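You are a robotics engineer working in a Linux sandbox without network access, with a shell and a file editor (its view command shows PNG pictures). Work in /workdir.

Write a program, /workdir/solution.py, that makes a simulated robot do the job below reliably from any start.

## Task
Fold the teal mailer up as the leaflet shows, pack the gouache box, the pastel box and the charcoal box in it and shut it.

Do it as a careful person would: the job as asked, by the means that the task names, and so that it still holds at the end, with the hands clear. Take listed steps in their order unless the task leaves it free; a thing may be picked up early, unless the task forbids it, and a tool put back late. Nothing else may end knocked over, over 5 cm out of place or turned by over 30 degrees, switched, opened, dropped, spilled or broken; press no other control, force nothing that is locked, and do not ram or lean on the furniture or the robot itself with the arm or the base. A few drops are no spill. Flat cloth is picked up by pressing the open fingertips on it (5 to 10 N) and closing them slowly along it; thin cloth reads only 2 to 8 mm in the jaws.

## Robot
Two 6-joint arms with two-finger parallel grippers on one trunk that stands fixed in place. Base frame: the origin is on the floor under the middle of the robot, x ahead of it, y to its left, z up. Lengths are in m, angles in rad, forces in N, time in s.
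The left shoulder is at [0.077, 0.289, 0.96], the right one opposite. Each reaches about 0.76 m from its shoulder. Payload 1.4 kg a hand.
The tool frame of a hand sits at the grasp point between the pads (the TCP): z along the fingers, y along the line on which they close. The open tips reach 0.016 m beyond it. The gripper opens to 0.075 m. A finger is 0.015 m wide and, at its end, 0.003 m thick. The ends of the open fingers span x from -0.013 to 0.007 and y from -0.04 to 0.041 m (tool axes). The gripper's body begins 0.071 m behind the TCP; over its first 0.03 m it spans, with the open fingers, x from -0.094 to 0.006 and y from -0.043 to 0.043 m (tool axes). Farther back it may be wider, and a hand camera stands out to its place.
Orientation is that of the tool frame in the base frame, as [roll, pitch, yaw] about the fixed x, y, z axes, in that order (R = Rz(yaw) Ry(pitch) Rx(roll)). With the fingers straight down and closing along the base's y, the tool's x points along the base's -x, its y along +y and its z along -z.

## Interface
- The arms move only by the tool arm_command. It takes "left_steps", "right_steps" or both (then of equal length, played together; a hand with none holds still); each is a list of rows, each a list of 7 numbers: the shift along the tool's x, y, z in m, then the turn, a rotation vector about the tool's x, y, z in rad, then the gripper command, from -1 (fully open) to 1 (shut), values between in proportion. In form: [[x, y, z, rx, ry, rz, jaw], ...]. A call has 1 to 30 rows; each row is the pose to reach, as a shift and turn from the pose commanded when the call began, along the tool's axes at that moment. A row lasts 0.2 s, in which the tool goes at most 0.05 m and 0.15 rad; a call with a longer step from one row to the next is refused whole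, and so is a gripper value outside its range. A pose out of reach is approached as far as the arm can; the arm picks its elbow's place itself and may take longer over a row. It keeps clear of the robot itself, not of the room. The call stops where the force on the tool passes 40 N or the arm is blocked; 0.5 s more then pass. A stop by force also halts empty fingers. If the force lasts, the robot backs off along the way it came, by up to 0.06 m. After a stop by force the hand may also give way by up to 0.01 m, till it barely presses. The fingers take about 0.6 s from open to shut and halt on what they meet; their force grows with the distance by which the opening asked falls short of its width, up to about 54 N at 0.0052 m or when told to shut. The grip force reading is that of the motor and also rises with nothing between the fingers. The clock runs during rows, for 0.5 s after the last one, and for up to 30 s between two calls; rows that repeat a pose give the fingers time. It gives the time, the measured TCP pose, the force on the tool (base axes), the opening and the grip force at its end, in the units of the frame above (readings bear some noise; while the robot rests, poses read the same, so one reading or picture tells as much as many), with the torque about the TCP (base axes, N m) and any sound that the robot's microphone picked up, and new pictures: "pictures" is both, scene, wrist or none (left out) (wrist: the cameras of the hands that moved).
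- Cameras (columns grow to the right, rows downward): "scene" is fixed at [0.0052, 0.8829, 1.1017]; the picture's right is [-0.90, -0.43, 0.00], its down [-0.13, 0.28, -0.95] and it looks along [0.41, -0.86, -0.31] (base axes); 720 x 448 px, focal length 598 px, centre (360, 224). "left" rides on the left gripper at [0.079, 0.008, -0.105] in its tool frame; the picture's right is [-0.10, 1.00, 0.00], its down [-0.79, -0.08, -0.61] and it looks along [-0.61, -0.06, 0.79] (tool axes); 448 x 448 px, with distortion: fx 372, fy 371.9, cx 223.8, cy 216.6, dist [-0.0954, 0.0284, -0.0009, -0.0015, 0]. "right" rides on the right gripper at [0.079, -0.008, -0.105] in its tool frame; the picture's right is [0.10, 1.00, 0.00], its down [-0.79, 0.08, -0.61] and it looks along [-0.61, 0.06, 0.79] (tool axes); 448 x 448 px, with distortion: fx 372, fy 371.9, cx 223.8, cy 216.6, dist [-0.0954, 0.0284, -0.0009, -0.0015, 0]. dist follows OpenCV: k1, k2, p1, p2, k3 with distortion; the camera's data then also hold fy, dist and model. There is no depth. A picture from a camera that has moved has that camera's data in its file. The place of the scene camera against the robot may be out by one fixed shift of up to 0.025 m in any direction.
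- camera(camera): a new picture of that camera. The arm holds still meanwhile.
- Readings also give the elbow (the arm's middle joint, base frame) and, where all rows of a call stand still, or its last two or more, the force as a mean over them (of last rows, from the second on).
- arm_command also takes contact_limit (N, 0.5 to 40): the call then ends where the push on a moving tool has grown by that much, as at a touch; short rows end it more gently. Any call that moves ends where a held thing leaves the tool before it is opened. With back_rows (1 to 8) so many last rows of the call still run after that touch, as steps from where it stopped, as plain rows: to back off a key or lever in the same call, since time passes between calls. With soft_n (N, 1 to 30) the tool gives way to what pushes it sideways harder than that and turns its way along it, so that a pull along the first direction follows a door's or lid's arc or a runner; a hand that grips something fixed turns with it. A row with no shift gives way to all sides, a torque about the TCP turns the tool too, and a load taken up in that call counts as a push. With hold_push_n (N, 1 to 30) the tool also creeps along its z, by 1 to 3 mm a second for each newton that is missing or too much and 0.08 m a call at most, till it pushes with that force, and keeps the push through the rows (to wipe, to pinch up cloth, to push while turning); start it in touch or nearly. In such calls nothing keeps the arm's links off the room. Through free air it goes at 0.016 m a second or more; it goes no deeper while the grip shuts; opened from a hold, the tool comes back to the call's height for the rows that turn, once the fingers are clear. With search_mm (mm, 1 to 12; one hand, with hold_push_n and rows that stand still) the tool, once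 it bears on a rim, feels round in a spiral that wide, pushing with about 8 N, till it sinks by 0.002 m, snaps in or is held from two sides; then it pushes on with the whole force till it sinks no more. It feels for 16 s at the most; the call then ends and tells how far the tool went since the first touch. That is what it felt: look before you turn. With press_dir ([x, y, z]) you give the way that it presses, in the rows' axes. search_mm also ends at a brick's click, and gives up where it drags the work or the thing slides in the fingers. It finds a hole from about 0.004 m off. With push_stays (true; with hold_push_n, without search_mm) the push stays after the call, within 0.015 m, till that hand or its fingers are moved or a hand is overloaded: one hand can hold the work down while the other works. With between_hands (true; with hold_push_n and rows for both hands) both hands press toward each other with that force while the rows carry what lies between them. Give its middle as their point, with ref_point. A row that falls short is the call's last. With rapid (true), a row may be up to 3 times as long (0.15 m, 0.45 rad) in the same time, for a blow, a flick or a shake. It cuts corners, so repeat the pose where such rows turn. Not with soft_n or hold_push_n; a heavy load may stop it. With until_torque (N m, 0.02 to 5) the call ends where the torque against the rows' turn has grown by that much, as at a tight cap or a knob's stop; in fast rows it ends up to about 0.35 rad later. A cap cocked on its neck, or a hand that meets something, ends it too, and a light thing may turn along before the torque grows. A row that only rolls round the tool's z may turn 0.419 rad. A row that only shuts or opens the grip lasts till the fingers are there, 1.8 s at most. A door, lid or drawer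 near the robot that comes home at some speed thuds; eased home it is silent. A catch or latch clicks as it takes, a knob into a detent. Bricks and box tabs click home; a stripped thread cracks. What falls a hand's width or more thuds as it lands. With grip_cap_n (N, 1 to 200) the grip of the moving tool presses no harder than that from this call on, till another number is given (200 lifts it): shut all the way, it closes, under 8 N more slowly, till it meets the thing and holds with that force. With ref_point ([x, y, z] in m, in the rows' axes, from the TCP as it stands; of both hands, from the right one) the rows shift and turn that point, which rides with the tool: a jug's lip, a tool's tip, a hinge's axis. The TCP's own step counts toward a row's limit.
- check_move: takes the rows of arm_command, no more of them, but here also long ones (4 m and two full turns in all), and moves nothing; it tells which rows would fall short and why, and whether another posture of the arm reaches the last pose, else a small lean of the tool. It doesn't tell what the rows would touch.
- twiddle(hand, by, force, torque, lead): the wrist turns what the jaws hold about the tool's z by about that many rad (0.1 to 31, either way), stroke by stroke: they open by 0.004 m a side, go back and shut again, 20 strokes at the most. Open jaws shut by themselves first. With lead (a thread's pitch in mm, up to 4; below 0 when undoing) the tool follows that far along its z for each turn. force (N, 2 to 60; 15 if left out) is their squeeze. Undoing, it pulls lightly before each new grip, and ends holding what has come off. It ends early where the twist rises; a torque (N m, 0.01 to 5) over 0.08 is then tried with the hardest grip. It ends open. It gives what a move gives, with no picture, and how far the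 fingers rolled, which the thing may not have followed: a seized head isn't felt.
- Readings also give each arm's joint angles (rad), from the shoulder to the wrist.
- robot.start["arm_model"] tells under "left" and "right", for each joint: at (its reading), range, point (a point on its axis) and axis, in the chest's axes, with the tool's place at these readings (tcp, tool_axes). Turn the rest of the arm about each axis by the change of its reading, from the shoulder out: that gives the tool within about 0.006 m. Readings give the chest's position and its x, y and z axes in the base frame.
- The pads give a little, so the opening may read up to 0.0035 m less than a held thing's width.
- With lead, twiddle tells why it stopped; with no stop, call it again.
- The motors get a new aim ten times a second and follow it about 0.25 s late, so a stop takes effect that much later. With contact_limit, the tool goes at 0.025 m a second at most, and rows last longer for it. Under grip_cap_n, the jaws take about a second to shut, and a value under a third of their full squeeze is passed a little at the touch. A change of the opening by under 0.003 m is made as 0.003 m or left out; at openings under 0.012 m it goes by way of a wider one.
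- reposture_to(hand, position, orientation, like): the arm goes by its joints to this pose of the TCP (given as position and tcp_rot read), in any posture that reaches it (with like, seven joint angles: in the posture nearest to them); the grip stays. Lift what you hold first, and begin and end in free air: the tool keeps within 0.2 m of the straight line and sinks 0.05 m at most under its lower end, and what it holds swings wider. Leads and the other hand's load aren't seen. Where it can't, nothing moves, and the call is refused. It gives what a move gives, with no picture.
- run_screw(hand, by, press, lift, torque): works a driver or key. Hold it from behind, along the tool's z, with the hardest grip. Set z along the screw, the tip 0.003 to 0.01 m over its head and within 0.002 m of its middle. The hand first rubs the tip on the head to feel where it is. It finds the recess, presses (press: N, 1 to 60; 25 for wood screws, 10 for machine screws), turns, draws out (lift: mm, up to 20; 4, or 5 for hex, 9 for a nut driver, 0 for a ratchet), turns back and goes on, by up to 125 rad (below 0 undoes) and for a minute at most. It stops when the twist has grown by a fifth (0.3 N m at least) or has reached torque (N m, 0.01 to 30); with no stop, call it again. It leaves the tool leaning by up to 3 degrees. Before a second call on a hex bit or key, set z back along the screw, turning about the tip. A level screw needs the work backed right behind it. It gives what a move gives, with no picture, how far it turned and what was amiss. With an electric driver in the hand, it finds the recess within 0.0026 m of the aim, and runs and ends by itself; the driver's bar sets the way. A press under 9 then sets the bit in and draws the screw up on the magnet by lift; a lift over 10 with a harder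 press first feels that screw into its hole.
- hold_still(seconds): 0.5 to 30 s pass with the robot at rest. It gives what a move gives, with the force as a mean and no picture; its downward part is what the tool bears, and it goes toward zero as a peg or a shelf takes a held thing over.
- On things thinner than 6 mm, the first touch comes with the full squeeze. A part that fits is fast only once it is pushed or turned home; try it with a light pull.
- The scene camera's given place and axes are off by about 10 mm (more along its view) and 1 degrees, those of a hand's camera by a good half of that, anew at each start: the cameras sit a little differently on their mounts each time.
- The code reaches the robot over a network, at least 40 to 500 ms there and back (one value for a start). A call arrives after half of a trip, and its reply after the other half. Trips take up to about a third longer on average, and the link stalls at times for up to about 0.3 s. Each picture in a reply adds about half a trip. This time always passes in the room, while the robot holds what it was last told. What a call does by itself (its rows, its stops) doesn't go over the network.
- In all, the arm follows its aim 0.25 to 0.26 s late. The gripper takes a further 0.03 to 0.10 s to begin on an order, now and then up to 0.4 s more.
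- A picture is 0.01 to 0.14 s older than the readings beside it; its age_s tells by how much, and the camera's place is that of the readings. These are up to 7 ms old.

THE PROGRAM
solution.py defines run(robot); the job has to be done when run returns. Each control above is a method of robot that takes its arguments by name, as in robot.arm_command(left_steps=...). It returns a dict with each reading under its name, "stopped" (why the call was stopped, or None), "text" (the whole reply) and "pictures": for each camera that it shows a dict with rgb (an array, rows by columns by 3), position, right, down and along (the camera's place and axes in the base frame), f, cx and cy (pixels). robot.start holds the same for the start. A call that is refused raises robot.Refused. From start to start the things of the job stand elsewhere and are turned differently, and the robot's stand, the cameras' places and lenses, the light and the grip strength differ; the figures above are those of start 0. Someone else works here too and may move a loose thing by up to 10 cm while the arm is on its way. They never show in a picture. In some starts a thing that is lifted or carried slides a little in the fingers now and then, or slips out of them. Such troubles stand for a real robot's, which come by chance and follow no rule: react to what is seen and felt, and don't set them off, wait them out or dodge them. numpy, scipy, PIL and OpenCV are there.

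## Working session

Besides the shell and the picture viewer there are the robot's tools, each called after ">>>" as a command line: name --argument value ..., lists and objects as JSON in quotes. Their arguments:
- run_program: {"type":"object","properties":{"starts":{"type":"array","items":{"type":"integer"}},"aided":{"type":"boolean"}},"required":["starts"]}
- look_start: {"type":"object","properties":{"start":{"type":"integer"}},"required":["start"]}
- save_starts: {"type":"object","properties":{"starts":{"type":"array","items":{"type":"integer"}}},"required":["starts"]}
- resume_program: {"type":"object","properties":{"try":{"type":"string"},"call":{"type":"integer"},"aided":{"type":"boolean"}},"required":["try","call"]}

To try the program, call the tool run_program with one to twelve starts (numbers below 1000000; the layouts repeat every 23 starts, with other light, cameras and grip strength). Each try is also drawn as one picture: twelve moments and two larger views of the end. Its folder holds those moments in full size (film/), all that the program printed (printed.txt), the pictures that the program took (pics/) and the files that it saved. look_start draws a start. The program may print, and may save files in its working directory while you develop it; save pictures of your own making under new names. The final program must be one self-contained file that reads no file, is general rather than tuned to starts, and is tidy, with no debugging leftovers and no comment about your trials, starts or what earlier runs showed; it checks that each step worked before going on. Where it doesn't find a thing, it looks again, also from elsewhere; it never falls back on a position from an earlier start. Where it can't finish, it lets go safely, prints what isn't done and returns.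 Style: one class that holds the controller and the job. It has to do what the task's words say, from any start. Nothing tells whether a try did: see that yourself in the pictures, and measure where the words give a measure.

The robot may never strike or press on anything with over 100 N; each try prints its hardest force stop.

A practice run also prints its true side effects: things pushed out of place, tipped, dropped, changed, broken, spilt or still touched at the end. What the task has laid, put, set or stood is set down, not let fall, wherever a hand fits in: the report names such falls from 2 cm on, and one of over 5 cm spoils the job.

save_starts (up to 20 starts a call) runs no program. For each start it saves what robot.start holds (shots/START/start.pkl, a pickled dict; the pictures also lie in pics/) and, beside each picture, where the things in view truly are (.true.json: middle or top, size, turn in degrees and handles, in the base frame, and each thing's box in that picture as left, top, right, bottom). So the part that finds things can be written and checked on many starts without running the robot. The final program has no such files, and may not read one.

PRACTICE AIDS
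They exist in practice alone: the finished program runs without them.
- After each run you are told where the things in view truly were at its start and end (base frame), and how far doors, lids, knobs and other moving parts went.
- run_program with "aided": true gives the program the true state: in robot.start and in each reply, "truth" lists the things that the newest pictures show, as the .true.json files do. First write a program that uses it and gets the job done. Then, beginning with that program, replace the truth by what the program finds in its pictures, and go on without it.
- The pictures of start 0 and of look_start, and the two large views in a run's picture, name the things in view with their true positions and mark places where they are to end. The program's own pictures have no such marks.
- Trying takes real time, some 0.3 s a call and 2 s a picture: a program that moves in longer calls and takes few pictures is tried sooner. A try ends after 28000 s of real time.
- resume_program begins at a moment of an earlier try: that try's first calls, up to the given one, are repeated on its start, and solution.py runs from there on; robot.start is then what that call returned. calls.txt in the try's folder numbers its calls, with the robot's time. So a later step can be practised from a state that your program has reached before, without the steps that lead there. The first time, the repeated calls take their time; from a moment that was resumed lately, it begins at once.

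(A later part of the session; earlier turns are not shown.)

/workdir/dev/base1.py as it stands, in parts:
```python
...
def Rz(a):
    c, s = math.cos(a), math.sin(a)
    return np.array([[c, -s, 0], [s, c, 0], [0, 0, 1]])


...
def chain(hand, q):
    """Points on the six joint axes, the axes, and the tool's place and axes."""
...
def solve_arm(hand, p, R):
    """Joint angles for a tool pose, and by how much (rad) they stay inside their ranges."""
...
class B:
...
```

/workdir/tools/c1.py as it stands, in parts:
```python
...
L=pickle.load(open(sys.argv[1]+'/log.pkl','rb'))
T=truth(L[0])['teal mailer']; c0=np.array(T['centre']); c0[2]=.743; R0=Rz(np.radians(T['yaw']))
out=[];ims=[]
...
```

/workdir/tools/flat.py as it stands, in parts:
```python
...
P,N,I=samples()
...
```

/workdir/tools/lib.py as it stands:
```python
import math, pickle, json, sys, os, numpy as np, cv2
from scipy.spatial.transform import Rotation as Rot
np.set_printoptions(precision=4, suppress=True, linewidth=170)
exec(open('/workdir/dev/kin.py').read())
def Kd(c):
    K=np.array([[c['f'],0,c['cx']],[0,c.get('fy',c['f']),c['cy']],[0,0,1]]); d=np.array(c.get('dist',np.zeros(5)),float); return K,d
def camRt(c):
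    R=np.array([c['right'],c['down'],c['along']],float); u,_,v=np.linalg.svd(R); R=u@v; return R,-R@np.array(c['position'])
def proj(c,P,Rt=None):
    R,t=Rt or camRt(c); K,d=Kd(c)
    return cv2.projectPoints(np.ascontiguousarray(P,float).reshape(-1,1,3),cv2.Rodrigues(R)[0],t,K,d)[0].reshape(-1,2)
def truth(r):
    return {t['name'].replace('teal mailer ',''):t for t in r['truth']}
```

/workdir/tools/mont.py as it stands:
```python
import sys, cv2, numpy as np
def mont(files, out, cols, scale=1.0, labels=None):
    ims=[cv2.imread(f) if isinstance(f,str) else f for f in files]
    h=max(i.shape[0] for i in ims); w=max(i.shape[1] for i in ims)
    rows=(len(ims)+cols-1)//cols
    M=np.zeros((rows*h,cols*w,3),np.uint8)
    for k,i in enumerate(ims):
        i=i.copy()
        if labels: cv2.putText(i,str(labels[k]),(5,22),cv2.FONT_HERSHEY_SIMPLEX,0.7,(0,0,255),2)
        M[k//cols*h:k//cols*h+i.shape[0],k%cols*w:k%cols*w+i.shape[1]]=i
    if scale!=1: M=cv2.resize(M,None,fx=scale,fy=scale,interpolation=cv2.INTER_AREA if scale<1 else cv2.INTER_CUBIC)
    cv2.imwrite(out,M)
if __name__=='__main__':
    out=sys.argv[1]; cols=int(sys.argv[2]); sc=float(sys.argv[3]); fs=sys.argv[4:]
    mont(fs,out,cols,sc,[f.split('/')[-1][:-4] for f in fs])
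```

```bash
cd /workdir; kill -- -$(cat /tmp/bash_jobs.1000/c7e26969e664/pid); cat > tools/c3.py <<'E'
import os; os.environ['OMP_NUM_THREADS']='1'; os.environ['OPENBLAS_NUM_THREADS']='1'
exec(open('/workdir/tools/flat.py').read())
c0,R0,out=pickle.load(open(sys.argv[1]+'/fits.pkl','rb'))
MASS=[(1,1.2,.5),(2,.9,.5),(3,.4,.5),(4,.35,.5),(5,.7,.4)]
def grav(h,q):
    pts,ax,p,R=chain(h,q); pts=np.vstack([pts,p]); tau=np.zeros(6)
    for j,m,f in MASS:
        c=pts[j]+(pts[j+1]-pts[j])*f
        if j==5: c=p-R[:,0]*.04-R[:,2]*.11
        for i in range(j+1): tau[i]+=ax[i]@np.cross(c-pts[i],[0,0,-9.81*m])
    return tau
for h in ['left','right']:
    O=[o for o in out if o['h']==h and len(o['f']['idx'])>45]
    prev=None
    for o in out:
        if o['h']!=h: continue
        r=o['r']; o['p']=np.array(r[h+'_position']); o['R']=Rot.from_euler('xyz',r[h+'_tcp_rot']).as_matrix()
        o['q']=solve_arm(h,o['p'],o['R'])[0]; o['tau']=grav(h,o['q']); o['pts'],o['ax']=chain(h,o['q'])[:2]
        o['dir']=np.tanh((o['q']-prev)*30) if prev is not None else np.zeros(6); prev=o['q']
        R,t=camRt(o['c']); o['Rc']=R.T; o['pc']=np.array(o['c']['position'])
        f=o['f']; Rw=(f['Rt'][0]@R0.T).T; pw=c0-Rw@f['Rt'][1]
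        def res(v):
            Rc=Rot.from_rotvec(v[:3]).as_matrix()@o['Rc']; pc=o['pc']+v[3:]
            return ((proj(o['c'],P[f['idx']],(Rc.T@R0,Rc.T@(c0-pc)))-f['x'])*f['n']).sum(1)
        s=least_squares(res,np.r_[Rot.from_matrix(Rw@R).as_rotvec(),pw-o['pc']]); o['y']=s.x
        C=np.linalg.inv(s.jac.T@s.jac+np.eye(6))*1.0**2+np.diag([.001]*3+[.0003]*3)**2; o['W']=np.linalg.cholesky(np.linalg.inv(C)).T
    A=lambda k:np.array([o[k] for o in O])
    q,tau,ax,pts,pc,Rt,y,W,dr,p=map(A,['q','tau','ax','pts','pc','R','y','W','dir','p'])
    J=np.concatenate([ax,np.cross(ax,pc[:,None]-pts)],2)
    Az=np.array([Rz(a) for a in q[:,0]])
    names=dict(mount=6,off=6,base=3,comp=6,back=6,gain=6,pa=3,play=6,t0=3,com=3,rota=3,rotw=3,plin=9,s=12)
    def run(use):
        sl={};k=0
        for n in use: sl[n]=slice(k,k+names[n]);k+=names[n]
        def model(v):
            g=lambda n:v[sl[n]] if n in sl else np.zeros(names[n])
            t=tau+np.einsum('nij,nj->ni',ax,np.cross(Rt@g('com'),[0,0,-7.]))
            dq=g('off')+g('comp')*t+g('back')*dr+g('gain')*q+g('play')*np.tanh(t/(np.array([1,1,1,.08,.08,.03])*np.exp(np.r_[0,0,0,g('t0')*50])))+g('s')[:6]*np.sin(2*q)+g('s')[6:]*np.cos(2*q)
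            d=np.einsum('ni,nij->nj',dq,J)
            w=Az@g('rota')+g('rotw')
            d[:,:3]+=Rt@g('mount')[:3]+w; d[:,3:]+=Rt@g('mount')[3:]+g('base')+Az@g('pa')+np.cross(w,pc-p)+(p-c0)@g('plin').reshape(3,3)
            return d
        s=least_squares(lambda v:np.r_[np.einsum('nij,nj->ni',W,model(v)-y).ravel(),v*15],np.zeros(k),loss='soft_l1',f_scale=2)
        print(h,'rms %.2f'%np.sqrt(np.mean(s.fun[:-k]**2)),' '.join(n+str((s.x[sl[n]]*1000).round(0).astype(int)) for n in use))
    b=['mount','off','base']
    for use in ([],['comp'],['play'],['play','com','t0'],['play','com','t0','comp'],['play','com','t0','back'],['comp','com'],['comp','com','rota'],['comp','com','rotw'],['comp','com','gain'],['comp','com','plin'],['play','com','t0','back','comp','gain','pa'],['play','com','t0','back','comp','s','rota']): run(b+use)
E
time python3 tools/c3.py runs/005_start18
```

```text
left rms 2.54 mount[ 2  6  8  0 -4  1] off[ 10   2  14 -43   4  22] base[-8 -2  3]
left rms 1.74 mount[ 1  7 -1  0 -5  1] off[ 13 -29  10 -39   5  11] base[-7 -4  1] comp[  0   2   3  14   3 167]
left rms 2.22 mount[ 3  6  9  0 -3  2] off[ 12   1 -57 -35   6  21] base[-10  -2   2] play[ 0  5 61  4 -2 10]
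left rms 2.12 mount[ 5  6  6  0 -4  2] off[ 12   2 -54 -33   7  18] base[-10  -2   2] play[  0   5  55   6 -16   7] com[ 7 -8  1] t0[21 54 10]
left rms 1.62 mount[ 2  6 -1  0 -5  1] off[ 11 -15  16 -34   6  12] base[-7 -4 -1] play[  0 -14  -9  24  13   8] com[  3  -4 -17] t0[33  8 11] comp[  0   2   3 -33 -85   1]
left rms 1.78 mount[ 3  7  4  1 -4  1] off[ 11   1 -23 -39   8  16] base[-9 -2  2] play[ 0  3 31  6 -3  4] com[ -2  -9 -47] t0[ -9 -67  13] back[-2  0 -2  1  1 -1]
left rms 1.70 mount[ 3  9  2  0 -5  1] off[ 12 -27   8 -39   5  14] base[-7 -4  0] comp[ 0  2  4 19 18 43] com[ 17  -9 -59]
left rms 1.49 mount[ 3 11  0  0 -4  0] off[ 13 -32  14 -29  -5  11] base[-6 -4 -2] comp[ 0  2  1 20 25 27] com[ 22  -2 -59] rota[12 -4  0]
left rms 1.33 mount[  1  10 -12   0  -5   1] off[ 12 -22  10 -26  -5   5] base[-5 -4  0] comp[ 0  2  2 20 78 18] com[  2   7 -42] rotw[  4 -17  -4]
left rms 1.55 mount[ 2  6 -5  0 -5  0] off[  7 -25  17 -37   6   6] base[-9 -3  0] comp[  0   4  -1  15 -13  81] com[ -1 -12  42] gain[ -8 -21  -5   2  -7  -1]
left rms 1.34 mount[ 2 18  2  1 -4  1] off[ 16 -11  -1 -29   6  10] base[-11  -2   1] comp[  0   1   0  26  28 -13] com[ 50   6 -54] plin[-10 -30   8  -1 -18   8  -1  -4 -13]
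left rms 1.39 mount[ 2  6 -1  0 -5  0] off[  7 -16  14 -29   6  12] base[-7 -3 -1] play[  0 -16  -3  20  17   3] com[-2 -6 85] t0[40 36 -8] back[ 0 -1  0  0  1  0] comp[  0   6  -2 -15 -71  -3] gain[ -7 -29  -3   0 -37  -1] pa[-3  0 -1]
left rms 1.16 mount[ 5  5 -6  0 -5  0] off[ 14 -19   9 -25 -14   5] base[-7 -2 -1] play[  0 -18   4   3 -19  -1] com[-18 -19   5] t0[-5 18  2] back[-1  0  0  0  1  0] comp[ 0  4 -2  5 84 10] s[ 3 -5  0  0  3 -1 -6  9 -1  1 11  0] rota[12 -7  3]
right rms 2.13 mount[  3   3 -14   1  -5  -2] off[  2   3   6 -87   4 -19] base[-16  -5   4]
right rms 1.65 mount[ 2  3 -2  0 -4  0] off[  3 -17  -7 -86   3  -9] base[-15  -4   4] comp[  0   1   5  13  13 104]
right rms 1.99 mount[ 2  3 -9  1 -4  0] off[  2   2 -23 -86   3 -15] base[-16  -5   5] play[ 0  2 26  3  0  5]
right rms 1.85 mount[ -1  -1 -10   1  -5   0] off[  3   3 -24 -79   1 -17] base[-16  -5   5] play[ 0  3 25 34 -3  3] com[ 17  -1 -55] t0[ 61 -38 -10]
right rms 1.56 mount[ 0  6 -6  1 -4  0] off[  3  -8  -1 -85   1 -13] base[-15  -4   4] play[ 0 -8 -6  1 -2  3] com[53  3 43] t0[ 10 -50  16] comp[  0   1   5   9  12 -17]
right rms 1.61 mount[-4  6 -2  1 -3 -1] off[  4   3 -24 -79   0 -10] base[-16  -6   4] play[ 0  3 21 36  2 -1] com[ 44  34 -25] t0[ 64 -58  23] back[-2  0  0  0  1  0]
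right rms 1.60 mount[-1  5 -6  1 -4  0] off[  3 -16  -5 -85   1 -13] base[-15  -4   4] comp[0 1 5 9 5 8] com[56  9 63]
right rms 1.48 mount[ -3   7 -12   1  -5  -1] off[  0  -7  -9 -74   8 -21] base[-14  -3   4] comp[ 0  1  4 15 10  0] com[ 48  18 -10] rota[ -7 -13   5]
right rms 1.40 mount[ -1   9 -11   1  -5   0] off[  0  -6  -7 -76   9 -23] base[-14  -3   5] comp[ 0  1  4 13 14 -1] com[57 14 22] rotw[  2 -14   8]
right rms 1.45 mount[-1  0 -6  0 -4 -1] off[ 12  -8 -14 -84   0 -13] base[-16  -5   2] comp[  0   2   4   4 -25   0] com[24  7 60] gain[-12 -11  -6  -8 -24   0]
right rms 1.21 mount[ 2  5  5  1 -3  0] off[  2 -14   7 -86   2  -1] base[-14  -6   2] comp[0 1 2 9 6 4] com[ 39 -22  46] plin[-11   3   5  -7 -17  -9 -11  10   0]
right rms 1.21 mount[-1  1 -1  0 -4 -2] off[  3  -4  -9 -83  -2  -7] base[-13  -4   1] play[  0  -4 -11   0   7   1] com[17 11 84] t0[ -4  30 -24] back[-2 -1  0  1  1  0] comp[  0   3   3   2 -54  -3] gain[  0 -17  -4  -8 -44  -1] pa[-5  2  1]
right rms 1.06 mount[-2  2  1  0 -4 -1] off[  1  10  -9 -77  15  -5] base[-15  -5   4] play[  0  10 -11   0  -3   0] com[21 29 65] t0[ -6 -40 -26] back[-2  0  1  0  2  0] comp[  0  -2   5   5 -24  -3] s[  1   6  -4  -5 -20   0   1  -4  -5  -3 -14   0] rota[ -8 -12   0]
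real	0m5.838s
user	0m5.501s
sys	0m0.108s
```

```bash
cd /workdir
cat > tools/tips.py <<'E'
exec(open('/workdir/tools/lib.py').read())
L=pickle.load(open('runs/005_start18/log.pkl','rb'))
ims=[]
for h in ['left','right']:
  for op in (1,0):
    A=[r['pictures'][h]['rgb'].astype(np.float32) for r in L[1:] if h in r['pictures'] and (r[h+'_gripper_width']>.05)==op]
    D=np.array([(a[...,1]+a[...,2])/2-a[...,0] for a in A])
    m=np.mean(A,0)[...,::-1]
    ims.append(cv2.resize(np.clip(m[150:300,80:380]*2,0,255).astype(np.uint8),None,fx=3,fy=3,interpolation=cv2.INTER_CUBIC))
    c=[r['pictures'][h] for r in L[1:] if h in r['pictures']][0]; r=[r for r in L[1:] if h in r['pictures']][0]
    R=Rot.from_euler('xyz',r[h+'_tcp_rot']).as_matrix()
    for y in ([-.0375,.0375] if op else [0]):
        for x,z in [(0,0),(.007,.016),(-.013,.016),(0,.016),(.006,-.03)]:
            q=proj(c,np.array(r[h+'_position'])+R@[x,y,z])[0]
            cv2.circle(ims[-1],(int((q[0]-80+.5)*3),int((q[1]-150+.5)*3)),2,(0,0,255),-1)
from mont import mont
mont(ims,'view/a.png',2)
E
python3 tools/tips.py
```

```text
(no output)
```

View /workdir/view/a.png

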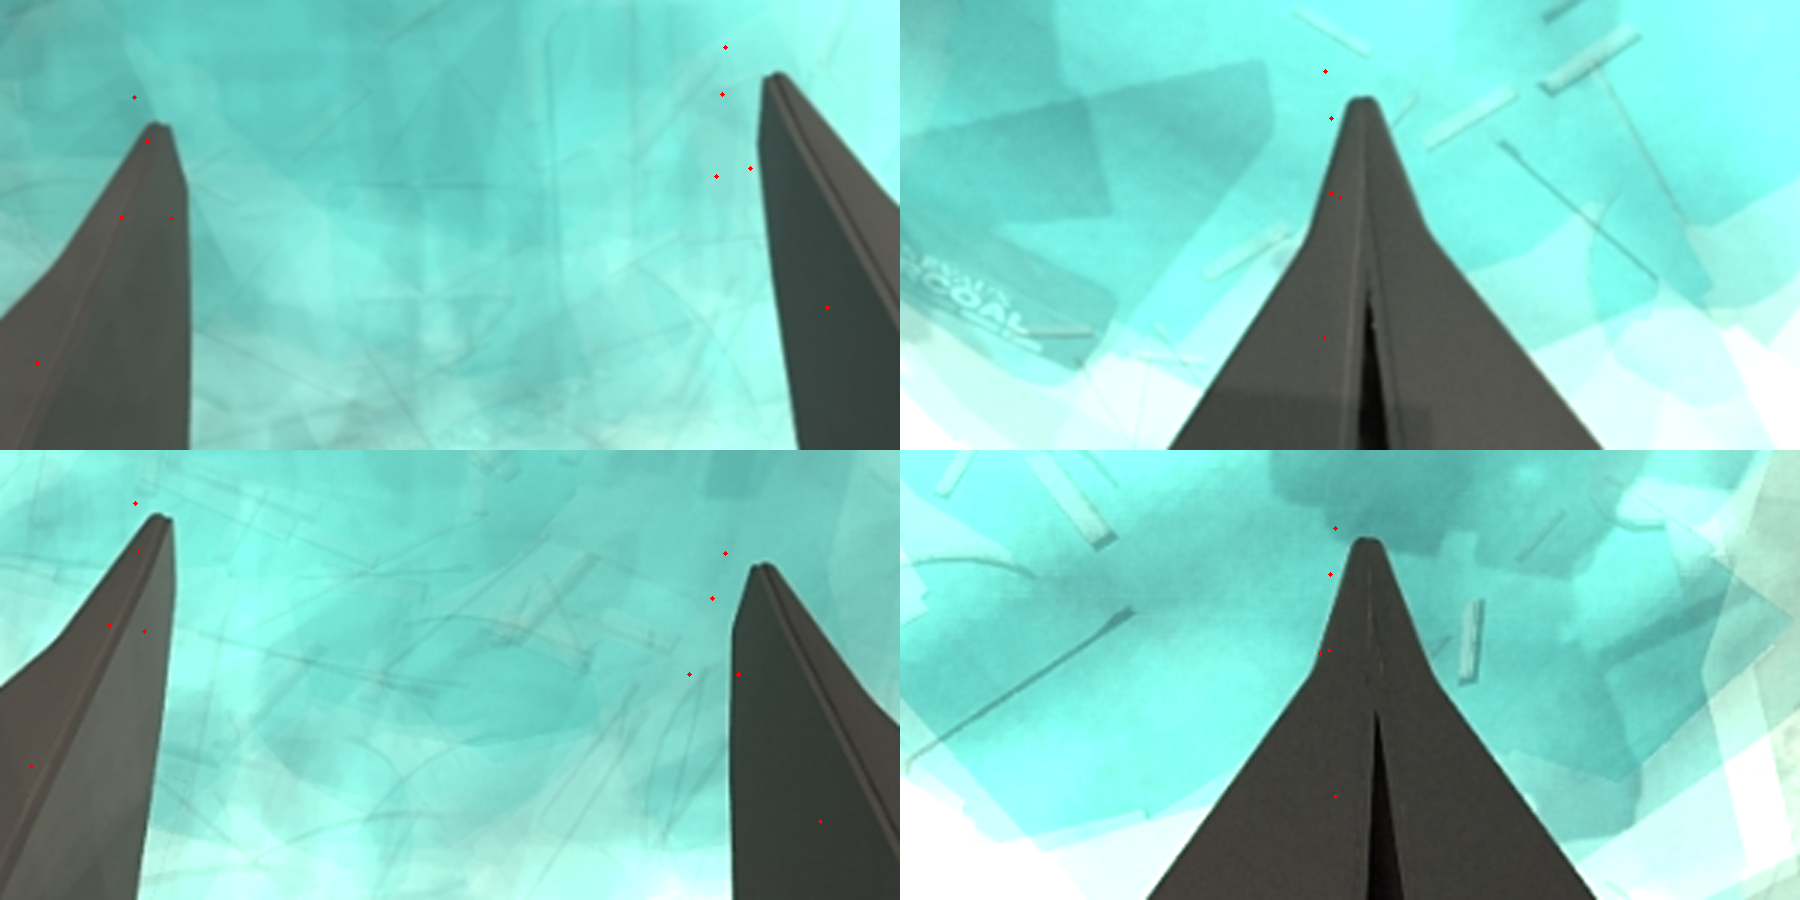

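```bash
cd /workdir; cat > tools/tips2.py <<'E'
exec(open('/workdir/tools/lib.py').read())
from scipy.optimize import least_squares
def tip(g,seed,k=4):
    x,y=int(seed[0]),int(seed[1]); x0,y0=x-35,y-35
    w=cv2.resize(g[y0:y0+95,x0:x0+70],None,fx=k,fy=k,interpolation=cv2.INTER_CUBIC)
    lo=np.percentile(w[60*k:],8); hi=np.median(w[:20*k])
    if hi<lo+50: return None
    m=(w<lo+(hi-lo)*.55).astype(np.uint8); n,lab=cv2.connectedComponents(m)
    b=np.bincount(lab[-1][lab[-1]>0]); 
    if not len(b): return None
    ys,xs=np.nonzero(lab==b.argmax()); t=ys.min()
    if t<8: return None
    s=ys<t+2*k
    if np.ptp(xs[s])>11*k: return None
    return np.array([x0+(xs[s].mean()+.5)/k-.5,y0+t/k-.5])
for h in ['left','right']:
    A=[]
    for i in range(23):
        s=pickle.load(open(f'shots/{i}/start.pkl','rb')); c=s['pictures'][h]
        R=Rot.from_euler('xyz',s[h+'_tcp_rot']).as_matrix(); p=np.array(s[h+'_position'])
        q=proj(c,p+np.array([[.004,-.039,.012],[.004,.039,.012]])@R.T)
        g=c['rgb'].astype(np.float32).mean(2); t=[tip(g,a) for a in q]
        Rc,tc=camRt(c); mp=R.T@(c['position']-p)
        if t[0] is None or t[1] is None: continue
        K,d=Kd(c); n=cv2.undistortPoints(np.array(t).reshape(-1,1,2),K,d).reshape(-1,2); rays=np.c_[n,[1,1]]@Rc@R
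        f=lambda v:np.r_[np.cross(rays[0],v[:3]-[0,.039,0]-mp),np.cross(rays[1],v[:3]+[0,.039,0]-mp)]
        o=least_squares(f,np.zeros(3)); A.append(np.r_[o.x*1000,np.abs(o.fun).max()*1000,mp*1000,c['f']])
    A=np.array(A); print(h,len(A)); print(np.median(A,0),'\n',A.mean(0),'\n',A.std(0))
E
python3 tools/tips2.py
```

```text
left 14
[   7.6561    0.3422   12.0369    0.2316   79.358     7.8534 -104.4537  372.    ] 
 [   8.0353   -0.64     11.1534    0.2852   79.3366    7.7765 -104.4312  372.    ] 
 [4.001  3.858  6.9816 0.2437 0.3605 0.3539 0.1322 0.    ]
right 9
[   8.1485    0.3849   12.2264    0.12     79.1771   -7.7168 -104.0836  372.    ] 
 [   7.934     1.1583   13.8366    0.8402   78.7705   -7.9685 -103.5788  372.    ] 
 [7.2089 3.8788 6.3759 1.6264 1.4604 0.7651 1.1486 0.    ]
```

```bash
cd /workdir; mkdir -p src ck; cat > src/00_head.py <<'E'
"""Folds the teal mailer, packs the three boxes in it and shuts it.

Lengths are in metres and angles in radians, unless a name or a comment says otherwise.
"""
import math

import cv2
import numpy as np
from scipy.spatial.transform import Rotation

MM, DEG = 0.001, math.pi / 180
TABLE_Z = 0.74
HANDS = ("left", "right")
OTHER = {"left": "right", "right": "left"}
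SIDE = {"left": 1.0, "right": -1.0}
UP = np.array([0.0, 0.0, 1.0])


def Rx(a):
    c, s = math.cos(a), math.sin(a)
    return np.array([[1, 0, 0], [0, c, -s], [0, s, c]])


def Ry(a):
    c, s = math.cos(a), math.sin(a)
    return np.array([[c, 0, s], [0, 1, 0], [-s, 0, c]])


def Rz(a):
    c, s = math.cos(a), math.sin(a)
    return np.array([[c, -s, 0], [s, c, 0], [0, 0, 1]])


def turn(vector):
    return cv2.Rodrigues(np.asarray(vector, float))[0]


def turn_vector(R):
    return Rotation.from_matrix(R).as_rotvec()


def unit(v):
    v = np.asarray(v, float)
    return v / np.linalg.norm(v, axis=-1, keepdims=True)


def wrap(a):
    return (a + math.pi) % (2 * math.pi) - math.pi


E
cat > src/10_arm.py <<'E'
# ---------------------------------------------------------------- the arms

DOWN = np.diag([-1.0, 1.0, -1.0])
SHOULDER_Z, BASE_X, BASE_Y, SHOULDER_OUT = 0.96, 0.06, 0.3, 0.02
UPPER, FORE, FORE_UP, WRIST, HAND, CRANK = 0.264, 0.245, 0.06, 0.074, 0.1662, 0.044
Q_LOW = np.array([-2.58, -1.536, -1.536, -3.107, -1.536, -2.059])
Q_HIGH = np.array([2.58, 2.059, 1.483, -0.035, 1.536, 2.059])
OPENING = 0.075
TIP = np.array([0.005, 0.0, 0.014])  # the end of the shut fingers, in tool axes
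LINKS = ((SHOULDER_OUT, 0, 0), (0, 0, UPPER), (FORE, 0, FORE_UP), (0, 0, -WRIST), (0, 0, 0), (-CRANK, 0, -HAND))


def chain(hand, q):
    """Points on the six joint axes, the axes, and the tool's place and axes."""
    p = np.array([BASE_X, SIDE[hand] * BASE_Y, SHOULDER_Z])
    R = np.eye(3)
    points, axes = [], []
    for about, axis, angle, link in zip((Rz, Ry, Ry, Ry, Rx, Rz), (2, 1, 1, 1, 0, 2), q, LINKS):
        points.append(p)
        axes.append(R[:, axis])
        R = R @ about(angle)
        p = p + R @ link
    return np.array(points), np.array(axes), p, R @ DOWN


def solve_arm(hand, p, R):
    """Joint angles for a tool pose, and the least room that is left in their ranges."""
    w = p - CRANK * R[:, 0] - HAND * R[:, 2] - (BASE_X, SIDE[hand] * BASE_Y, SHOULDER_Z)
    q0 = math.atan2(w[1], w[0])
    M = Rz(-q0) @ R @ DOWN
    q4 = math.asin(max(-1.0, min(1.0, -M[1, 2])))
    pitch = math.atan2(M[0, 2], M[2, 2])
    q5 = math.atan2(M[1, 0], M[1, 1])
    x = math.hypot(w[0], w[1]) - SHOULDER_OUT + WRIST * math.sin(pitch)
    z = w[2] + WRIST * math.cos(pitch)
    fore, d = math.hypot(FORE, FORE_UP), math.hypot(x, z)
    bend = math.acos(max(-1.0, min(1.0, (d * d - UPPER ** 2 - fore ** 2) / (2 * UPPER * fore))))
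    q1 = math.atan2(x, z) - math.atan2(fore * math.sin(bend), UPPER + fore * math.cos(bend))
    q2 = bend - math.atan2(FORE, FORE_UP)
    q = np.array([q0, q1, q2, pitch - q1 - q2, q4, q5])
    return q, min((q - Q_LOW).min(), (Q_HIGH - q).min(), (UPPER + fore - d) * 10)


def cross_matrix(v):
    return np.array([[0, -v[2], v[1]], [v[2], 0, -v[0]], [-v[1], v[0], 0]])


# What makes a hand lie off its reading: joint offsets, sag under gravity, a shift, a lean, a slow
# warp over the table, and the camera's seat on the hand (turn, shift). Expected values and spreads.
ERROR_MEAN = np.r_[np.zeros(6), [0, 2e-3, 3e-3, 12e-3, 12e-3, 0.1], np.zeros(21)]
ERROR_SPREAD = np.r_[[0.012, 0.02, 0.02, 0.07, 0.012, 0.018], [1e-6, 2e-3, 2e-3, 0.012, 0.012, 0.08],
                     [0.012] * 3, [0.012] * 3, [0.012] * 9, [0.009] * 3, [0.005] * 3]
N_ERROR = len(ERROR_MEAN)


def error_terms(hand, p, R):
    """Matrix from an arm's error terms to the turn and shift of its tool, for a pose as it is read."""
    points, axes, _, _ = chain(hand, solve_arm(hand, p, R)[0])
    centres = np.vstack([points[0], (points[1:5] + points[2:]) / 2, p - R @ (0.04, 0, 0.11)])
    weights = -9.81 * np.array([0, 1.2, 0.9, 0.4, 0.35, 0.7])
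    moment = np.cumsum((centres * weights[:, None])[::-1], 0)[::-1] - points * np.cumsum(weights[::-1])[::-1, None]
    torque = axes[:, 0] * moment[:, 1] - axes[:, 1] * moment[:, 0]
    F = np.zeros((6, N_ERROR))
    F[:3, :6], F[3:, :6] = axes.T, np.cross(axes, p - points).T
    F[:, 6:12] = F[:, :6] * torque
    F[3:, 12:15] = F[:3, 15:18] = np.eye(3)
    F[3:, 18:27] = np.kron(np.eye(3), p - (0.38, 0.05, 0.78))
    return F


E
cat > src/20_card.py <<'E'
# ---------------------------------------------------------------- the mailer
# The mailer's own axes: u along its length, v from the front wall to the lid, z up from the table.
# Its panels are given as they lie in the flat blank, in mm; the right half is mirrored for the left.

CARD = 3 * MM


def blank_panels():
    """Name -> (parent, point on the crease, crease axis, outline, which outline edges are cut)."""
    def whole(half):
        return half + [(-u, v) for u, v in half[::-1]]

    panels = {
        "base": (None, (0, 0), (1, 0), whole([(98.4, -59), (98.4, 59)]), ""),
        "front": ("base", (0, -59), (-1, 0),
                  whole([(3, -114.9), (8, -118), (11, -125.5), (95, -125.5), (95, -59)]), "ccc...ccc."),
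        "back": ("base", (0, 59), (1, 0), whole([(95, 59), (95, 126)]), ""),
        "lid": ("back", (0, 126), (1, 0), whole([(87, 126), (87, 241)]), ""),
        "tuck": ("lid", (0, 241), (1, 0),
                 whole([(82, 241), (82, 280), (80.5, 288), (76, 294.5), (69.5, 299), (62, 300.5)]), "c" * 11),
    }
    ear = [(95, 62), (146, 62), (149, 65), (149, 107.5), (123.5, 121.8), (95, 123.8)]
    sides = {
        "outer": ("base", 98.4, [(98.4, -60), (165.4, -60), (165.4, 60), (98.4, 60)], "c.c."),
        "top": ("outer", 165.4, [(165.4, -55.5), (172, -55.5), (172, 55.5), (165.4, 55.5)], "c.c."),
        "inner": ("top", 172, [(172, -55.5), (236.5, -53.5), (236.5, -43), (236.5, -18), (236.5, 18), (236.5, 43),
                               (236.5, 53.5), (172, 55.5)], "cc.c.cc."),
        "front ear": ("front", 95, [(u, -v) for u, v in ear[::-1]], "ccccc."),
        "back ear": ("back", 95, ear, "ccccc."),
        "wing": ("lid", 87, [(87, 128), (100, 130.5), (110, 135), (120, 143), (130, 155), (144, 176), (144, 213),
                             (87, 233)], "ccccccc."),
    }
    for side, s in (("left", -1), ("right", 1)):
        for name, (parent, u, outline, cut) in sides.items():
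            parent = parent if parent in panels else f"{side} {parent}"
            if s < 0:
                outline, cut = [(-a, b) for a, b in outline[::-1]], cut[-2::-1] + cut[-1]
            panels[f"{side} {name}"] = (parent, (s * u, 0), (0, -s), outline, cut)
    return {name: (parent, np.array([*at, 1.5]) * MM, np.array([*axis, 0.0]), np.array(outline) * MM, cut)
            for name, (parent, at, axis, outline, cut) in panels.items()}


PANELS = blank_panels()
CREASES = [name for name in PANELS if name != "base"]
SLOTS = [np.array([(94, 19), (89.3, 19), (89.3, 43), (94, 43)])[::su * sv] * (su * MM, sv * MM)
         for su in (1, -1) for sv in (1, -1)]


def panel_frames(angles):
    """Where the points of the flat blank go at these crease angles: name -> (R, shift)."""
    frames = {"base": (np.eye(3), np.zeros(3))}
    for name in CREASES:
        parent, at, axis, _, _ = PANELS[name]
        R, t = frames[parent]
        Q = turn(axis * angles.get(name, 0.0))
        frames[name] = (R @ Q, t + R @ (at - Q @ at))
    return frames


def cut_edge_samples(step=4 * MM):
    """Points along the cut edges with their outward normals, and the panel that each belongs to."""
    edges = [(name, outline[i], outline[(i + 1) % len(outline)])
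             for name, (_, _, _, outline, cut) in PANELS.items() for i, c in enumerate(cut) if c == "c"]
    edges += [("base", slot[i], slot[(i + 1) % 4]) for slot in SLOTS for i in (1, 3)]
    points, normals, owners = [], [], []
    for name, a, b in edges:
        count, along = max(1, int(np.linalg.norm(b - a) / step)), unit(b - a)
        for k in range(count):
            points.append([*(a + (b - a) * (k + 0.5) / count), CARD / 2])
            normals.append([along[1], -along[0], 0.0])
            owners.append(name)
    return np.array(points), np.array(normals), np.array(owners)


EDGE_POINTS, EDGE_NORMALS, EDGE_OWNERS = cut_edge_samples()


E
cat > tools/lib2.py <<'E'
import os; os.environ['OMP_NUM_THREADS']='1'; os.environ['OPENBLAS_NUM_THREADS']='1'
import glob, sys, pickle, json
sys.path.insert(0,'/workdir/tools')
for f in sorted(glob.glob('/workdir/src/*.py')): exec(compile(open(f).read(),f,'exec'))
np.set_printoptions(precision=4, suppress=True, linewidth=170)
from mont import mont
def truth(r): return {t['name'].replace('teal mailer ',''):t for t in r['truth']}
E
python3 - <<'E'
exec(open('/workdir/tools/lib2.py').read())
im=np.full((900,1000,3),255,np.uint8); f=lambda p:(int(500+p[0]*2000),int(620-p[1]*2000))
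for n,(pa,at,ax,o,c) in PANELS.items(): cv2.polylines(im,[np.array([f(p) for p in o])],True,(0,0,0))
for p,n in zip(EDGE_POINTS,EDGE_NORMALS): cv2.line(im,f(p),f(p+n*.004),(0,0,255))
cv2.imwrite('view/a.png',cv2.resize(im,None,fx=.8,fy=.8,interpolation=cv2.INTER_AREA))
E
```

```text
(no output)
```

View /workdir/view/a.png

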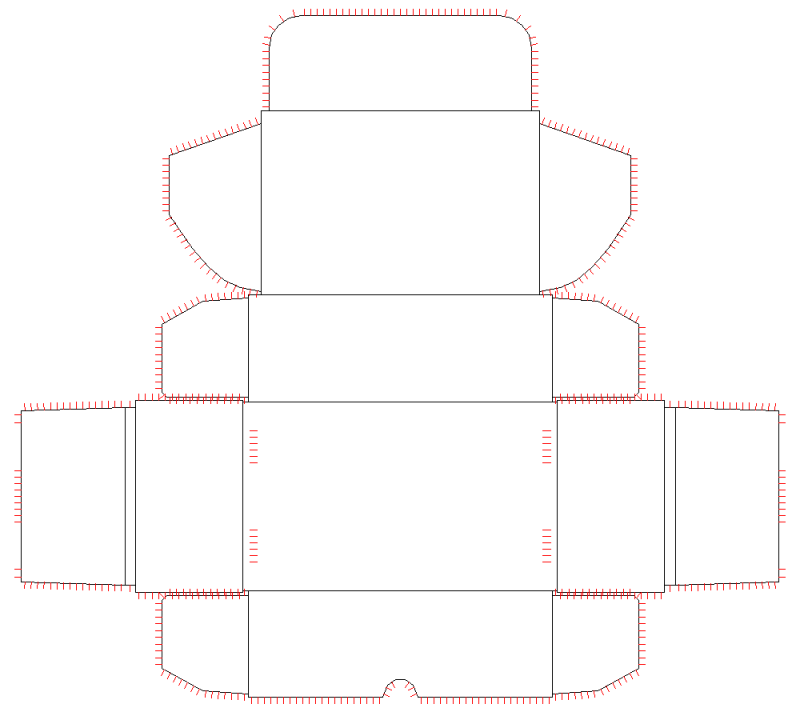

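```bash
cd /workdir; cat > src/30_view.py <<'E'
# ---------------------------------------------------------------- pictures

class View:
    """One picture of a hand's camera, with the pose that the hand read when it was taken."""

    def __init__(self, hand, picture, p, R, opening):
        self.hand, self.p, self.R, self.opening = hand, p, R, opening
        self.rgb = np.asarray(picture["rgb"])
        self.focal = np.array([picture["f"], picture.get("fy", picture["f"])], float)
        self.centre = np.array([picture["cx"], picture["cy"]], float)
        self.dist = np.array(picture.get("dist", np.zeros(5)), float)
        self.place = np.array(picture["position"], float)
        a, _, b = np.linalg.svd(np.array([picture["right"], picture["down"], picture["along"]], float).T)
        self.axes = a @ b
        smooth = cv2.GaussianBlur(self.rgb.astype(np.float32), (0, 0), 0.7)
        self.light = smooth.mean(2)
        self.tint = (smooth[..., 1] + smooth[..., 2]) / 2 - smooth[..., 0]
        self.teal = self.tint / (self.light + 10)
        self.terms = error_terms(hand, p, R)
        self.terms[3:] -= cross_matrix(self.place - p) @ self.terms[:3]
        self.terms[:3, 27:30] = self.terms[3:, 30:33] = R

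    def pixels(self, local):
        """Pixels of points given in the camera's axes, and whether they are in the picture."""
        z = np.maximum(local[..., 2], 1e-3)
        x, y = np.clip(local[..., 0] / z, -1.3, 1.3), np.clip(local[..., 1] / z, -1.3, 1.3)
        k1, k2, p1, p2, k3 = self.dist
        r = x * x + y * y
        gain = 1 + r * (k1 + r * (k2 + r * k3))
        px = np.stack([x * gain + 2 * p1 * x * y + p2 * (r + 2 * x * x),
                       y * gain + p1 * (r + 2 * y * y) + 2 * p2 * x * y], -1) * self.focal + self.centre
        return px, (local[..., 2] > 0.02) & (px > 2).all(-1) & (px < np.array(self.light.shape[::-1]) - 3).all(-1)

    def rays(self, px):
        """Directions of pixels in the camera's axes."""
        K = np.array([[self.focal[0], 0, self.centre[0]], [0, self.focal[1], self.centre[1]], [0, 0, 1]])
        flat = cv2.undistortPoints(np.asarray(px, float).reshape(-1, 1, 2), K, self.dist).reshape(-1, 2)
        return np.c_[flat, np.ones(len(flat))]


def sample(image, px):
    px = np.asarray(px, np.float32)
    return cv2.remap(image, px[..., 0], px[..., 1], cv2.INTER_LINEAR, borderMode=cv2.BORDER_REPLICATE)


def teal_edges(view, px, normal, reach, blind):
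    """Looks along each normal for the place where teal ends; gives which were found and how far off."""
    span = float(np.ceil(reach.max()))
    steps = np.arange(-span - 3, span + 3.01, 0.5)
    lines = px[:, None] + normal[:, None] * steps[None, :, None]
    tint, teal, hidden = sample(view.tint, lines), sample(view.teal, lines), sample(blind, lines) > 0.01
    hidden |= ((lines < 1) | (lines > np.array(view.light.shape[::-1]) - 2)).any(-1)
    offsets = steps[6:-6]
    fall = (tint[:, :-4] - tint[:, 4:])[:, 4:-4]
    beyond = np.minimum(np.minimum(teal[:, 8:-4], teal[:, 10:-2]), teal[:, 12:])
    fits = (teal[:, :-12] > 0.3) & (beyond < 0.6 * teal[:, :-12]) & ~hidden[:, :-12] & ~hidden[:, 12:]
    fits &= np.abs(offsets) <= reach[:, None]
    score = np.where(fits, fall / (np.abs(tint[:, :-12]) + 5), 0) * np.exp(-0.5 * (offsets / reach[:, None]) ** 2)
    rows, best = np.arange(len(px)), np.clip(score.argmax(1), 1, len(offsets) - 2)
    before, peak, after = fall[rows, best - 1], fall[rows, best], fall[rows, best + 1]
    found = (score[rows, best] > 0.17) & (peak > 4) & (peak >= before) & (peak >= after)
    return found, offsets[best] + 0.25 * (after - before) / np.maximum(2 * peak - before - after, 1e-3)


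def fingertip_pixel(image, guess, zoom=4):
    """The end of the dark finger that points up toward `guess` in a brightness image, or None."""
    x0, y0 = int(guess[0]) - 40, int(guess[1]) - 45
    patch = cv2.resize(image[y0:y0 + 110, x0:x0 + 80], None, fx=zoom, fy=zoom, interpolation=cv2.INTER_CUBIC)
    dark, bright = np.percentile(patch[80 * zoom:], 10), np.percentile(patch[:20 * zoom], 30)
    if bright < dark + 12:
        return None
    _, labels = cv2.connectedComponents((patch < (dark + bright) / 2).astype(np.uint8))
    counts = np.bincount(labels[-1], minlength=2)[1:]
    if not counts.any():
        return None
    ys, xs = np.nonzero(labels == counts.argmax() + 1)
    end = ys < ys.min() + 2 * zoom
    if ys.min() < 2 * zoom or np.ptp(xs[end]) > 12 * zoom:
        return None
    return np.array([x0 + (xs[end].mean() + 0.5) / zoom - 0.5, y0 + ys.min() / zoom - 0.5])


E
cat > src/40_belief.py <<'E'
# ---------------------------------------------------------------- what is known

ARM = {"left": slice(0, N_ERROR), "right": slice(N_ERROR, 2 * N_ERROR)}
POSE = slice(2 * N_ERROR, 2 * N_ERROR + 6)  # the mailer's x, y, lift, and its turns about x, y, z
ANGLE = {name: POSE.stop + i for i, name in enumerate(CREASES)}
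N_STATE = POSE.stop + len(CREASES)
SHOT_SPREAD = np.array([0.002] * 3 + [0.0006] * 3)  # the part of a camera's error that is new in each picture


class Belief:
    """Kalman filter over both arms' errors, the mailer's pose and its crease angles."""

    def __init__(self):
        self.x = np.r_[ERROR_MEAN, ERROR_MEAN, np.zeros(N_STATE - POSE.start)]
        self.P = np.diag(np.r_[ERROR_SPREAD, ERROR_SPREAD, np.full(N_STATE - POSE.start, 1e-4)] ** 2)

    def reset(self, index, value, spread):
        self.x[index] = value
        self.P[index, :] = self.P[:, index] = 0
        self.P[index, index] = spread ** 2

    def place_mailer(self, x, y, yaw, spread, yaw_spread):
        for k, (value, s) in enumerate(((x, spread), (y, spread), (0, 1e-4), (0, 1e-4), (0, 1e-4), (yaw, yaw_spread))):
            self.reset(POSE.start + k, value, s)

    def loosen(self, spread, yaw_spread):
        for k, s in ((0, spread), (1, spread), (5, yaw_spread)):
            self.P[POSE.start + k, POSE.start + k] += s ** 2

    def mailer(self, x=None):
        """The mailer's origin and axes in the base frame."""
        px, py, lift, roll, pitch, yaw = (self.x if x is None else x)[POSE]
        return np.array([px, py, TABLE_Z + lift]), turn((roll, pitch, 0)) @ Rz(yaw)

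    def angles(self, x=None):
        return {name: (self.x if x is None else x)[i] for name, i in ANGLE.items()}

    def true_pose(self, hand, p, R):
        error = error_terms(hand, p, R) @ self.x[ARM[hand]]
        return p + error[3:], turn(error[:3]) @ R

    def pose_to_read(self, hand, p, R):
        """The pose that a hand reads when it truly is at p, R."""
        read_p, read_R = p, R
        for _ in range(3):
            error = error_terms(hand, read_p, read_R) @ self.x[ARM[hand]]
            read_p, read_R = p - error[3:], turn(-error[:3]) @ R
        return read_p, read_R

    def camera(self, view, x=None, shot=0.0):
        error = view.terms @ (self.x if x is None else x)[ARM[view.hand]] + shot
        return view.place + error[3:], turn(error[:3]) @ view.axes

    def see_fingertip(self, view, tip, pixel):
        """Learns the camera's seat from the pixel at which it shows a point that is fixed to the tool."""
        seat = slice(ARM[view.hand].start + 27, ARM[view.hand].stop)
        place, axes = view.R.T @ (view.place - view.p), view.R.T @ view.axes

        def pixel_at(s):
            return view.pixels((tip - place - s[3:]) @ (turn(s[:3]) @ axes))[0]

        now = pixel_at(self.x[seat])
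        H = np.zeros((2, N_STATE))
        H[:, seat] = np.array([pixel_at(self.x[seat] + 1e-5 * e) - now for e in np.eye(6)]).T / 1e-5
        gain = self.P @ H.T @ np.linalg.inv(H @ self.P @ H.T + np.eye(2) * 0.6 ** 2)
        self.x = self.x + gain @ (pixel - now)
        self.P = self.P - gain @ H @ self.P

    def expected_edges(self, view, x, shot):
        """The cut edges in sight: their pixels, normals, and how the pixels move along them with the state."""
        origin, axes = self.mailer(x)
        eye, eye_axes = self.camera(view, x, shot)
        frames = {name: (axes @ R, origin + axes @ t) for name, (R, t) in panel_frames(self.angles(x)).items()}
        points, along, outward = (np.empty_like(EDGE_POINTS) for _ in range(3))
        facing = np.empty(len(points))
        for name, (R, t) in frames.items():
            own = EDGE_OWNERS == name
            middle = EDGE_POINTS[own] @ R.T + t
            facing[own] = unit(eye - middle) @ R[:, 2]
            points[own] = middle + np.outer(np.sign(facing[own]), R[:, 2]) * CARD / 2
            outward[own] = EDGE_NORMALS[own] @ R.T
            along[own] = np.cross(R[:, 2], outward[own])
        px, seen = view.pixels((points - eye) @ eye_axes)
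        seen &= np.abs(facing) > 0.2
        for name, (R, t) in frames.items():
            seen &= ~(behind_panel(name, (eye - t) @ R, (points + 0.5 * MM * outward - t) @ R) & (EDGE_OWNERS != name))
        points, along, outward, px, owners = points[seen], along[seen], outward[seen], px[seen], EDGE_OWNERS[seen]
        slope = np.stack([view.pixels((points + 1e-4 * e - eye) @ eye_axes)[0] - px for e in np.eye(3)], -1) / 1e-4
        normal = unit(np.einsum("nij,nj->ni", slope, along)[:, ::-1] * (1, -1) + 1e-9)
        pull = np.einsum("ni,nij->nj", normal, slope)
        sign = np.sign((pull * outward).sum(1))[:, None]
        normal, pull = normal * sign, pull * sign
        H = np.zeros((len(px), N_STATE + 6))
        H[:, N_STATE:] = -np.c_[np.cross(points - eye, pull), pull]
        H[:, ARM[view.hand]] = H[:, N_STATE:] @ view.terms
        H[:, POSE] = np.c_[pull, np.cross(points - origin, pull)]
        for name in set(owners):
            own = owners == name
            while name != "base":
                parent, at, axis, _, _ = PANELS[name]
                R, t = frames[name]
                H[own, ANGLE[name]] = np.cross(points[own] - R @ at - t, pull[own]) @ (R @ axis)
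                name = parent
        return px, normal, H, owners

    def fit(self, view, blind, start=None):
        """Fits the state to the teal edges in a picture, without keeping it; gives state, covariance, matches."""
        prior = np.r_[self.x, np.zeros(6)]
        P = np.zeros((N_STATE + 6,) * 2)
        P[:N_STATE, :N_STATE], P[N_STATE:, N_STATE:] = self.P, np.diag(SHOT_SPREAD ** 2)
        x, after, matched = prior.copy(), P, np.array([], str)
        if start is not None:
            x[:N_STATE] = start
        for limit in (60, 40, 25, 15, 9, 5, 3, 3):
            px, normal, H, owners = self.expected_edges(view, x[:N_STATE], x[N_STATE:])
            if len(px) < 10:
                break
            reach = np.clip(3 * np.sqrt(((H @ P) * H).sum(1)), 3, limit)
            found, offset = teal_edges(view, px, normal, reach, blind)
            H, offset, scale = H[found], offset[found], np.maximum(reach[found] / 4, 0.8)
            miss, linearised = offset, x
            for _ in range(4):
                weight = 1 / (1 + (miss / scale) ** 2) / (2.5 * scale) ** 2
                after = np.linalg.solve(np.eye(len(P)) + P @ (H.T * weight) @ H, P)
                x = prior + after @ (H.T @ (weight * (offset + H @ (linearised - prior))))
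                miss = offset - H @ (x - linearised)
            matched = owners[found][np.abs(miss) < 1.5]
        return x[:N_STATE], (after + after.T)[:N_STATE, :N_STATE] / 2, matched


def behind_panel(name, eye, points):
    """Which points a panel hides from the eye; all in the panel's flat axes."""
    rise = points[:, 2] - eye[2]
    share = (CARD / 2 - eye[2]) / np.where(np.abs(rise) < 1e-9, 1e-9, rise)
    hit = eye[:2] + share[:, None] * (points[:, :2] - eye[:2])
    return (share > 0) & (share < 1) & inside(convex(PANELS[name][3]), hit)


def convex(outline):
    return cv2.convexHull(outline.astype(np.float32))[:, 0].astype(float)


def inside(polygon, points):
    edge, to = np.roll(polygon, -1, 0) - polygon, points[:, None] - polygon
    return (edge[:, 0] * to[..., 1] - edge[:, 1] * to[..., 0] >= 0).all(1)


E
cat > tools/t1.py <<'E'
exec(open('/workdir/tools/lib2.py').read())
import time
L=pickle.load(open('runs/005_start18/log.pkl','rb'))
T=truth(L[0])['teal mailer']; B=Belief(); B.place_mailer(T['centre'][0],T['centre'][1],T['yaw']*DEG,.0005,.005)
V={h:[View(h,r['pictures'][h],np.array(r[h+'_position']),Rotation.from_euler('xyz',r[h+'_tcp_rot']).as_matrix(),r[h+'_gripper_width']) for r in L[1:] if h in r['pictures']] for h in HANDS}
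for h in HANDS:
    for k,v in enumerate(V[h]):
        blind=cv2.dilate(cv2.morphologyEx(((v.teal<.15)&(v.light<.33*np.percentile(v.light,95))).astype(np.uint8),cv2.MORPH_OPEN,np.ones((7,7))),np.ones((3,3))).astype(np.float32)
        t=time.time(); a=B.true_pose(h,v.p,v.R)[0]; x,P,m=B.fit(v,blind); B.x,B.P=x,P
        if k<12: print(h,len(m),((B.true_pose(h,v.p,v.R)[0]-a)*1000).round(1),round(time.time()-t,2))
    print((B.x[ARM[h]]*1000).round(0))
    vs=[v for v in V[h] if v.opening>.05]; img=np.mean([v.light for v in vs],0); v=vs[0]
    place, axes = v.R.T @ (v.place - v.p), v.R.T @ v.axes; s=B.x[ARM[h]][27:]
    rays=[]
    for sy in (-1,1):
        g=v.pixels((TIP+[0,sy*.039,0]-place)@axes)[0]; t=fingertip_pixel(img,g); rays.append(turn(s[:3])@axes@v.rays([t])[0])
    from scipy.optimize import least_squares
    o=least_squares(lambda w:np.r_[np.cross(rays[0],w-[0,.039,0]-place-s[3:]),np.cross(rays[1],w+[0,.039,0]-place-s[3:])],np.zeros(3)); print('tip',o.x*1000,o.fun*1000)
    vs=[v for v in V[h] if v.opening<.05]; img=np.mean([v.light for v in vs],0)
    g=v.pixels((o.x-place-s[3:])@(turn(s[:3])@axes))[0]; print(g,fingertip_pixel(img,g))
E
python3 tools/t1.py
```

```text
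left 111 [ 0.2 -4.9  4.7] 0.05
left 102 [ 0.2 -0.5  0.7] 0.05
left 122 [ 3.6 -2.4  1.3] 0.06
left 139 [-1.1 -0.  -1.5] 0.06
left 41 [-0.6  2.4  0.1] 0.04
left 61 [-0.1  0.1  1.1] 0.04
left 45 [ 0.1 -0.3 -0.6] 0.06
left 106 [ 0.1 -0.   0.2] 0.06
left 157 [ 0.3  0.  -0.2] 0.08
left 66 [-0.1  0.4 -0.2] 0.07
left 141 [-0.1 -0.1 -0.1] 0.06
left 142 [-0.1  0.3  0.2] 0.07
[  3. -10.   2. -29.  -4.  15.   0.   2.   2.  13.  14. 151.  -4.  -0.   3.   4. -14.   4.  -2. -10.  -9.  -9. -10.  -4.  12.  -0.  -2.   4.   7.  -2.   0.  -4.   2.]
tip [ 6.3388  0.259  14.8189] [-0.0116  0.0719  0.0188 -0.0097 -0.0714  0.0152]
[233.7041 181.887 ] [233.8985 181.5   ]
right 111 [ 5.2  5.4 14. ] 0.07
right 96 [-0.4  2.1  1. ] 0.06
right 139 [-0.7  0.4 -3.1] 0.07
right 117 [-1.3  0.9 -0.3] 0.07
right 122 [-2.   0.9  0.1] 0.06
right 98 [0.4 0.1 0.1] 0.05
right 87 [ 0.9 -0.1 -0.9] 0.05
right 84 [0.9 0.1 2.1] 0.06
right 72 [-0.1 -0.  -0.3] 0.05
right 98 [-0.3  0.2  0.4] 0.05
right 95 [ 0.2 -0.2  0.1] 0.06
right 121 [ 0.   0.4 -0.3] 0.05
[  4.  -7.   3. -81.   9.  -6.   0.   1.   2.  11.  20. 100. -13.  -5.   5.   2. -12.  -0.  -8.  -3. -12.  -2. -12.   7.  10.  -1.   0.   1.   4.   3.   1.  -4.  -1.]
tip [ 5.9394  0.5137 16.5588] [-0.0089  0.089   0.0148 -0.0158 -0.0847  0.0255]
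[235.1107 178.9056] [235.2619 178.5   ]
```

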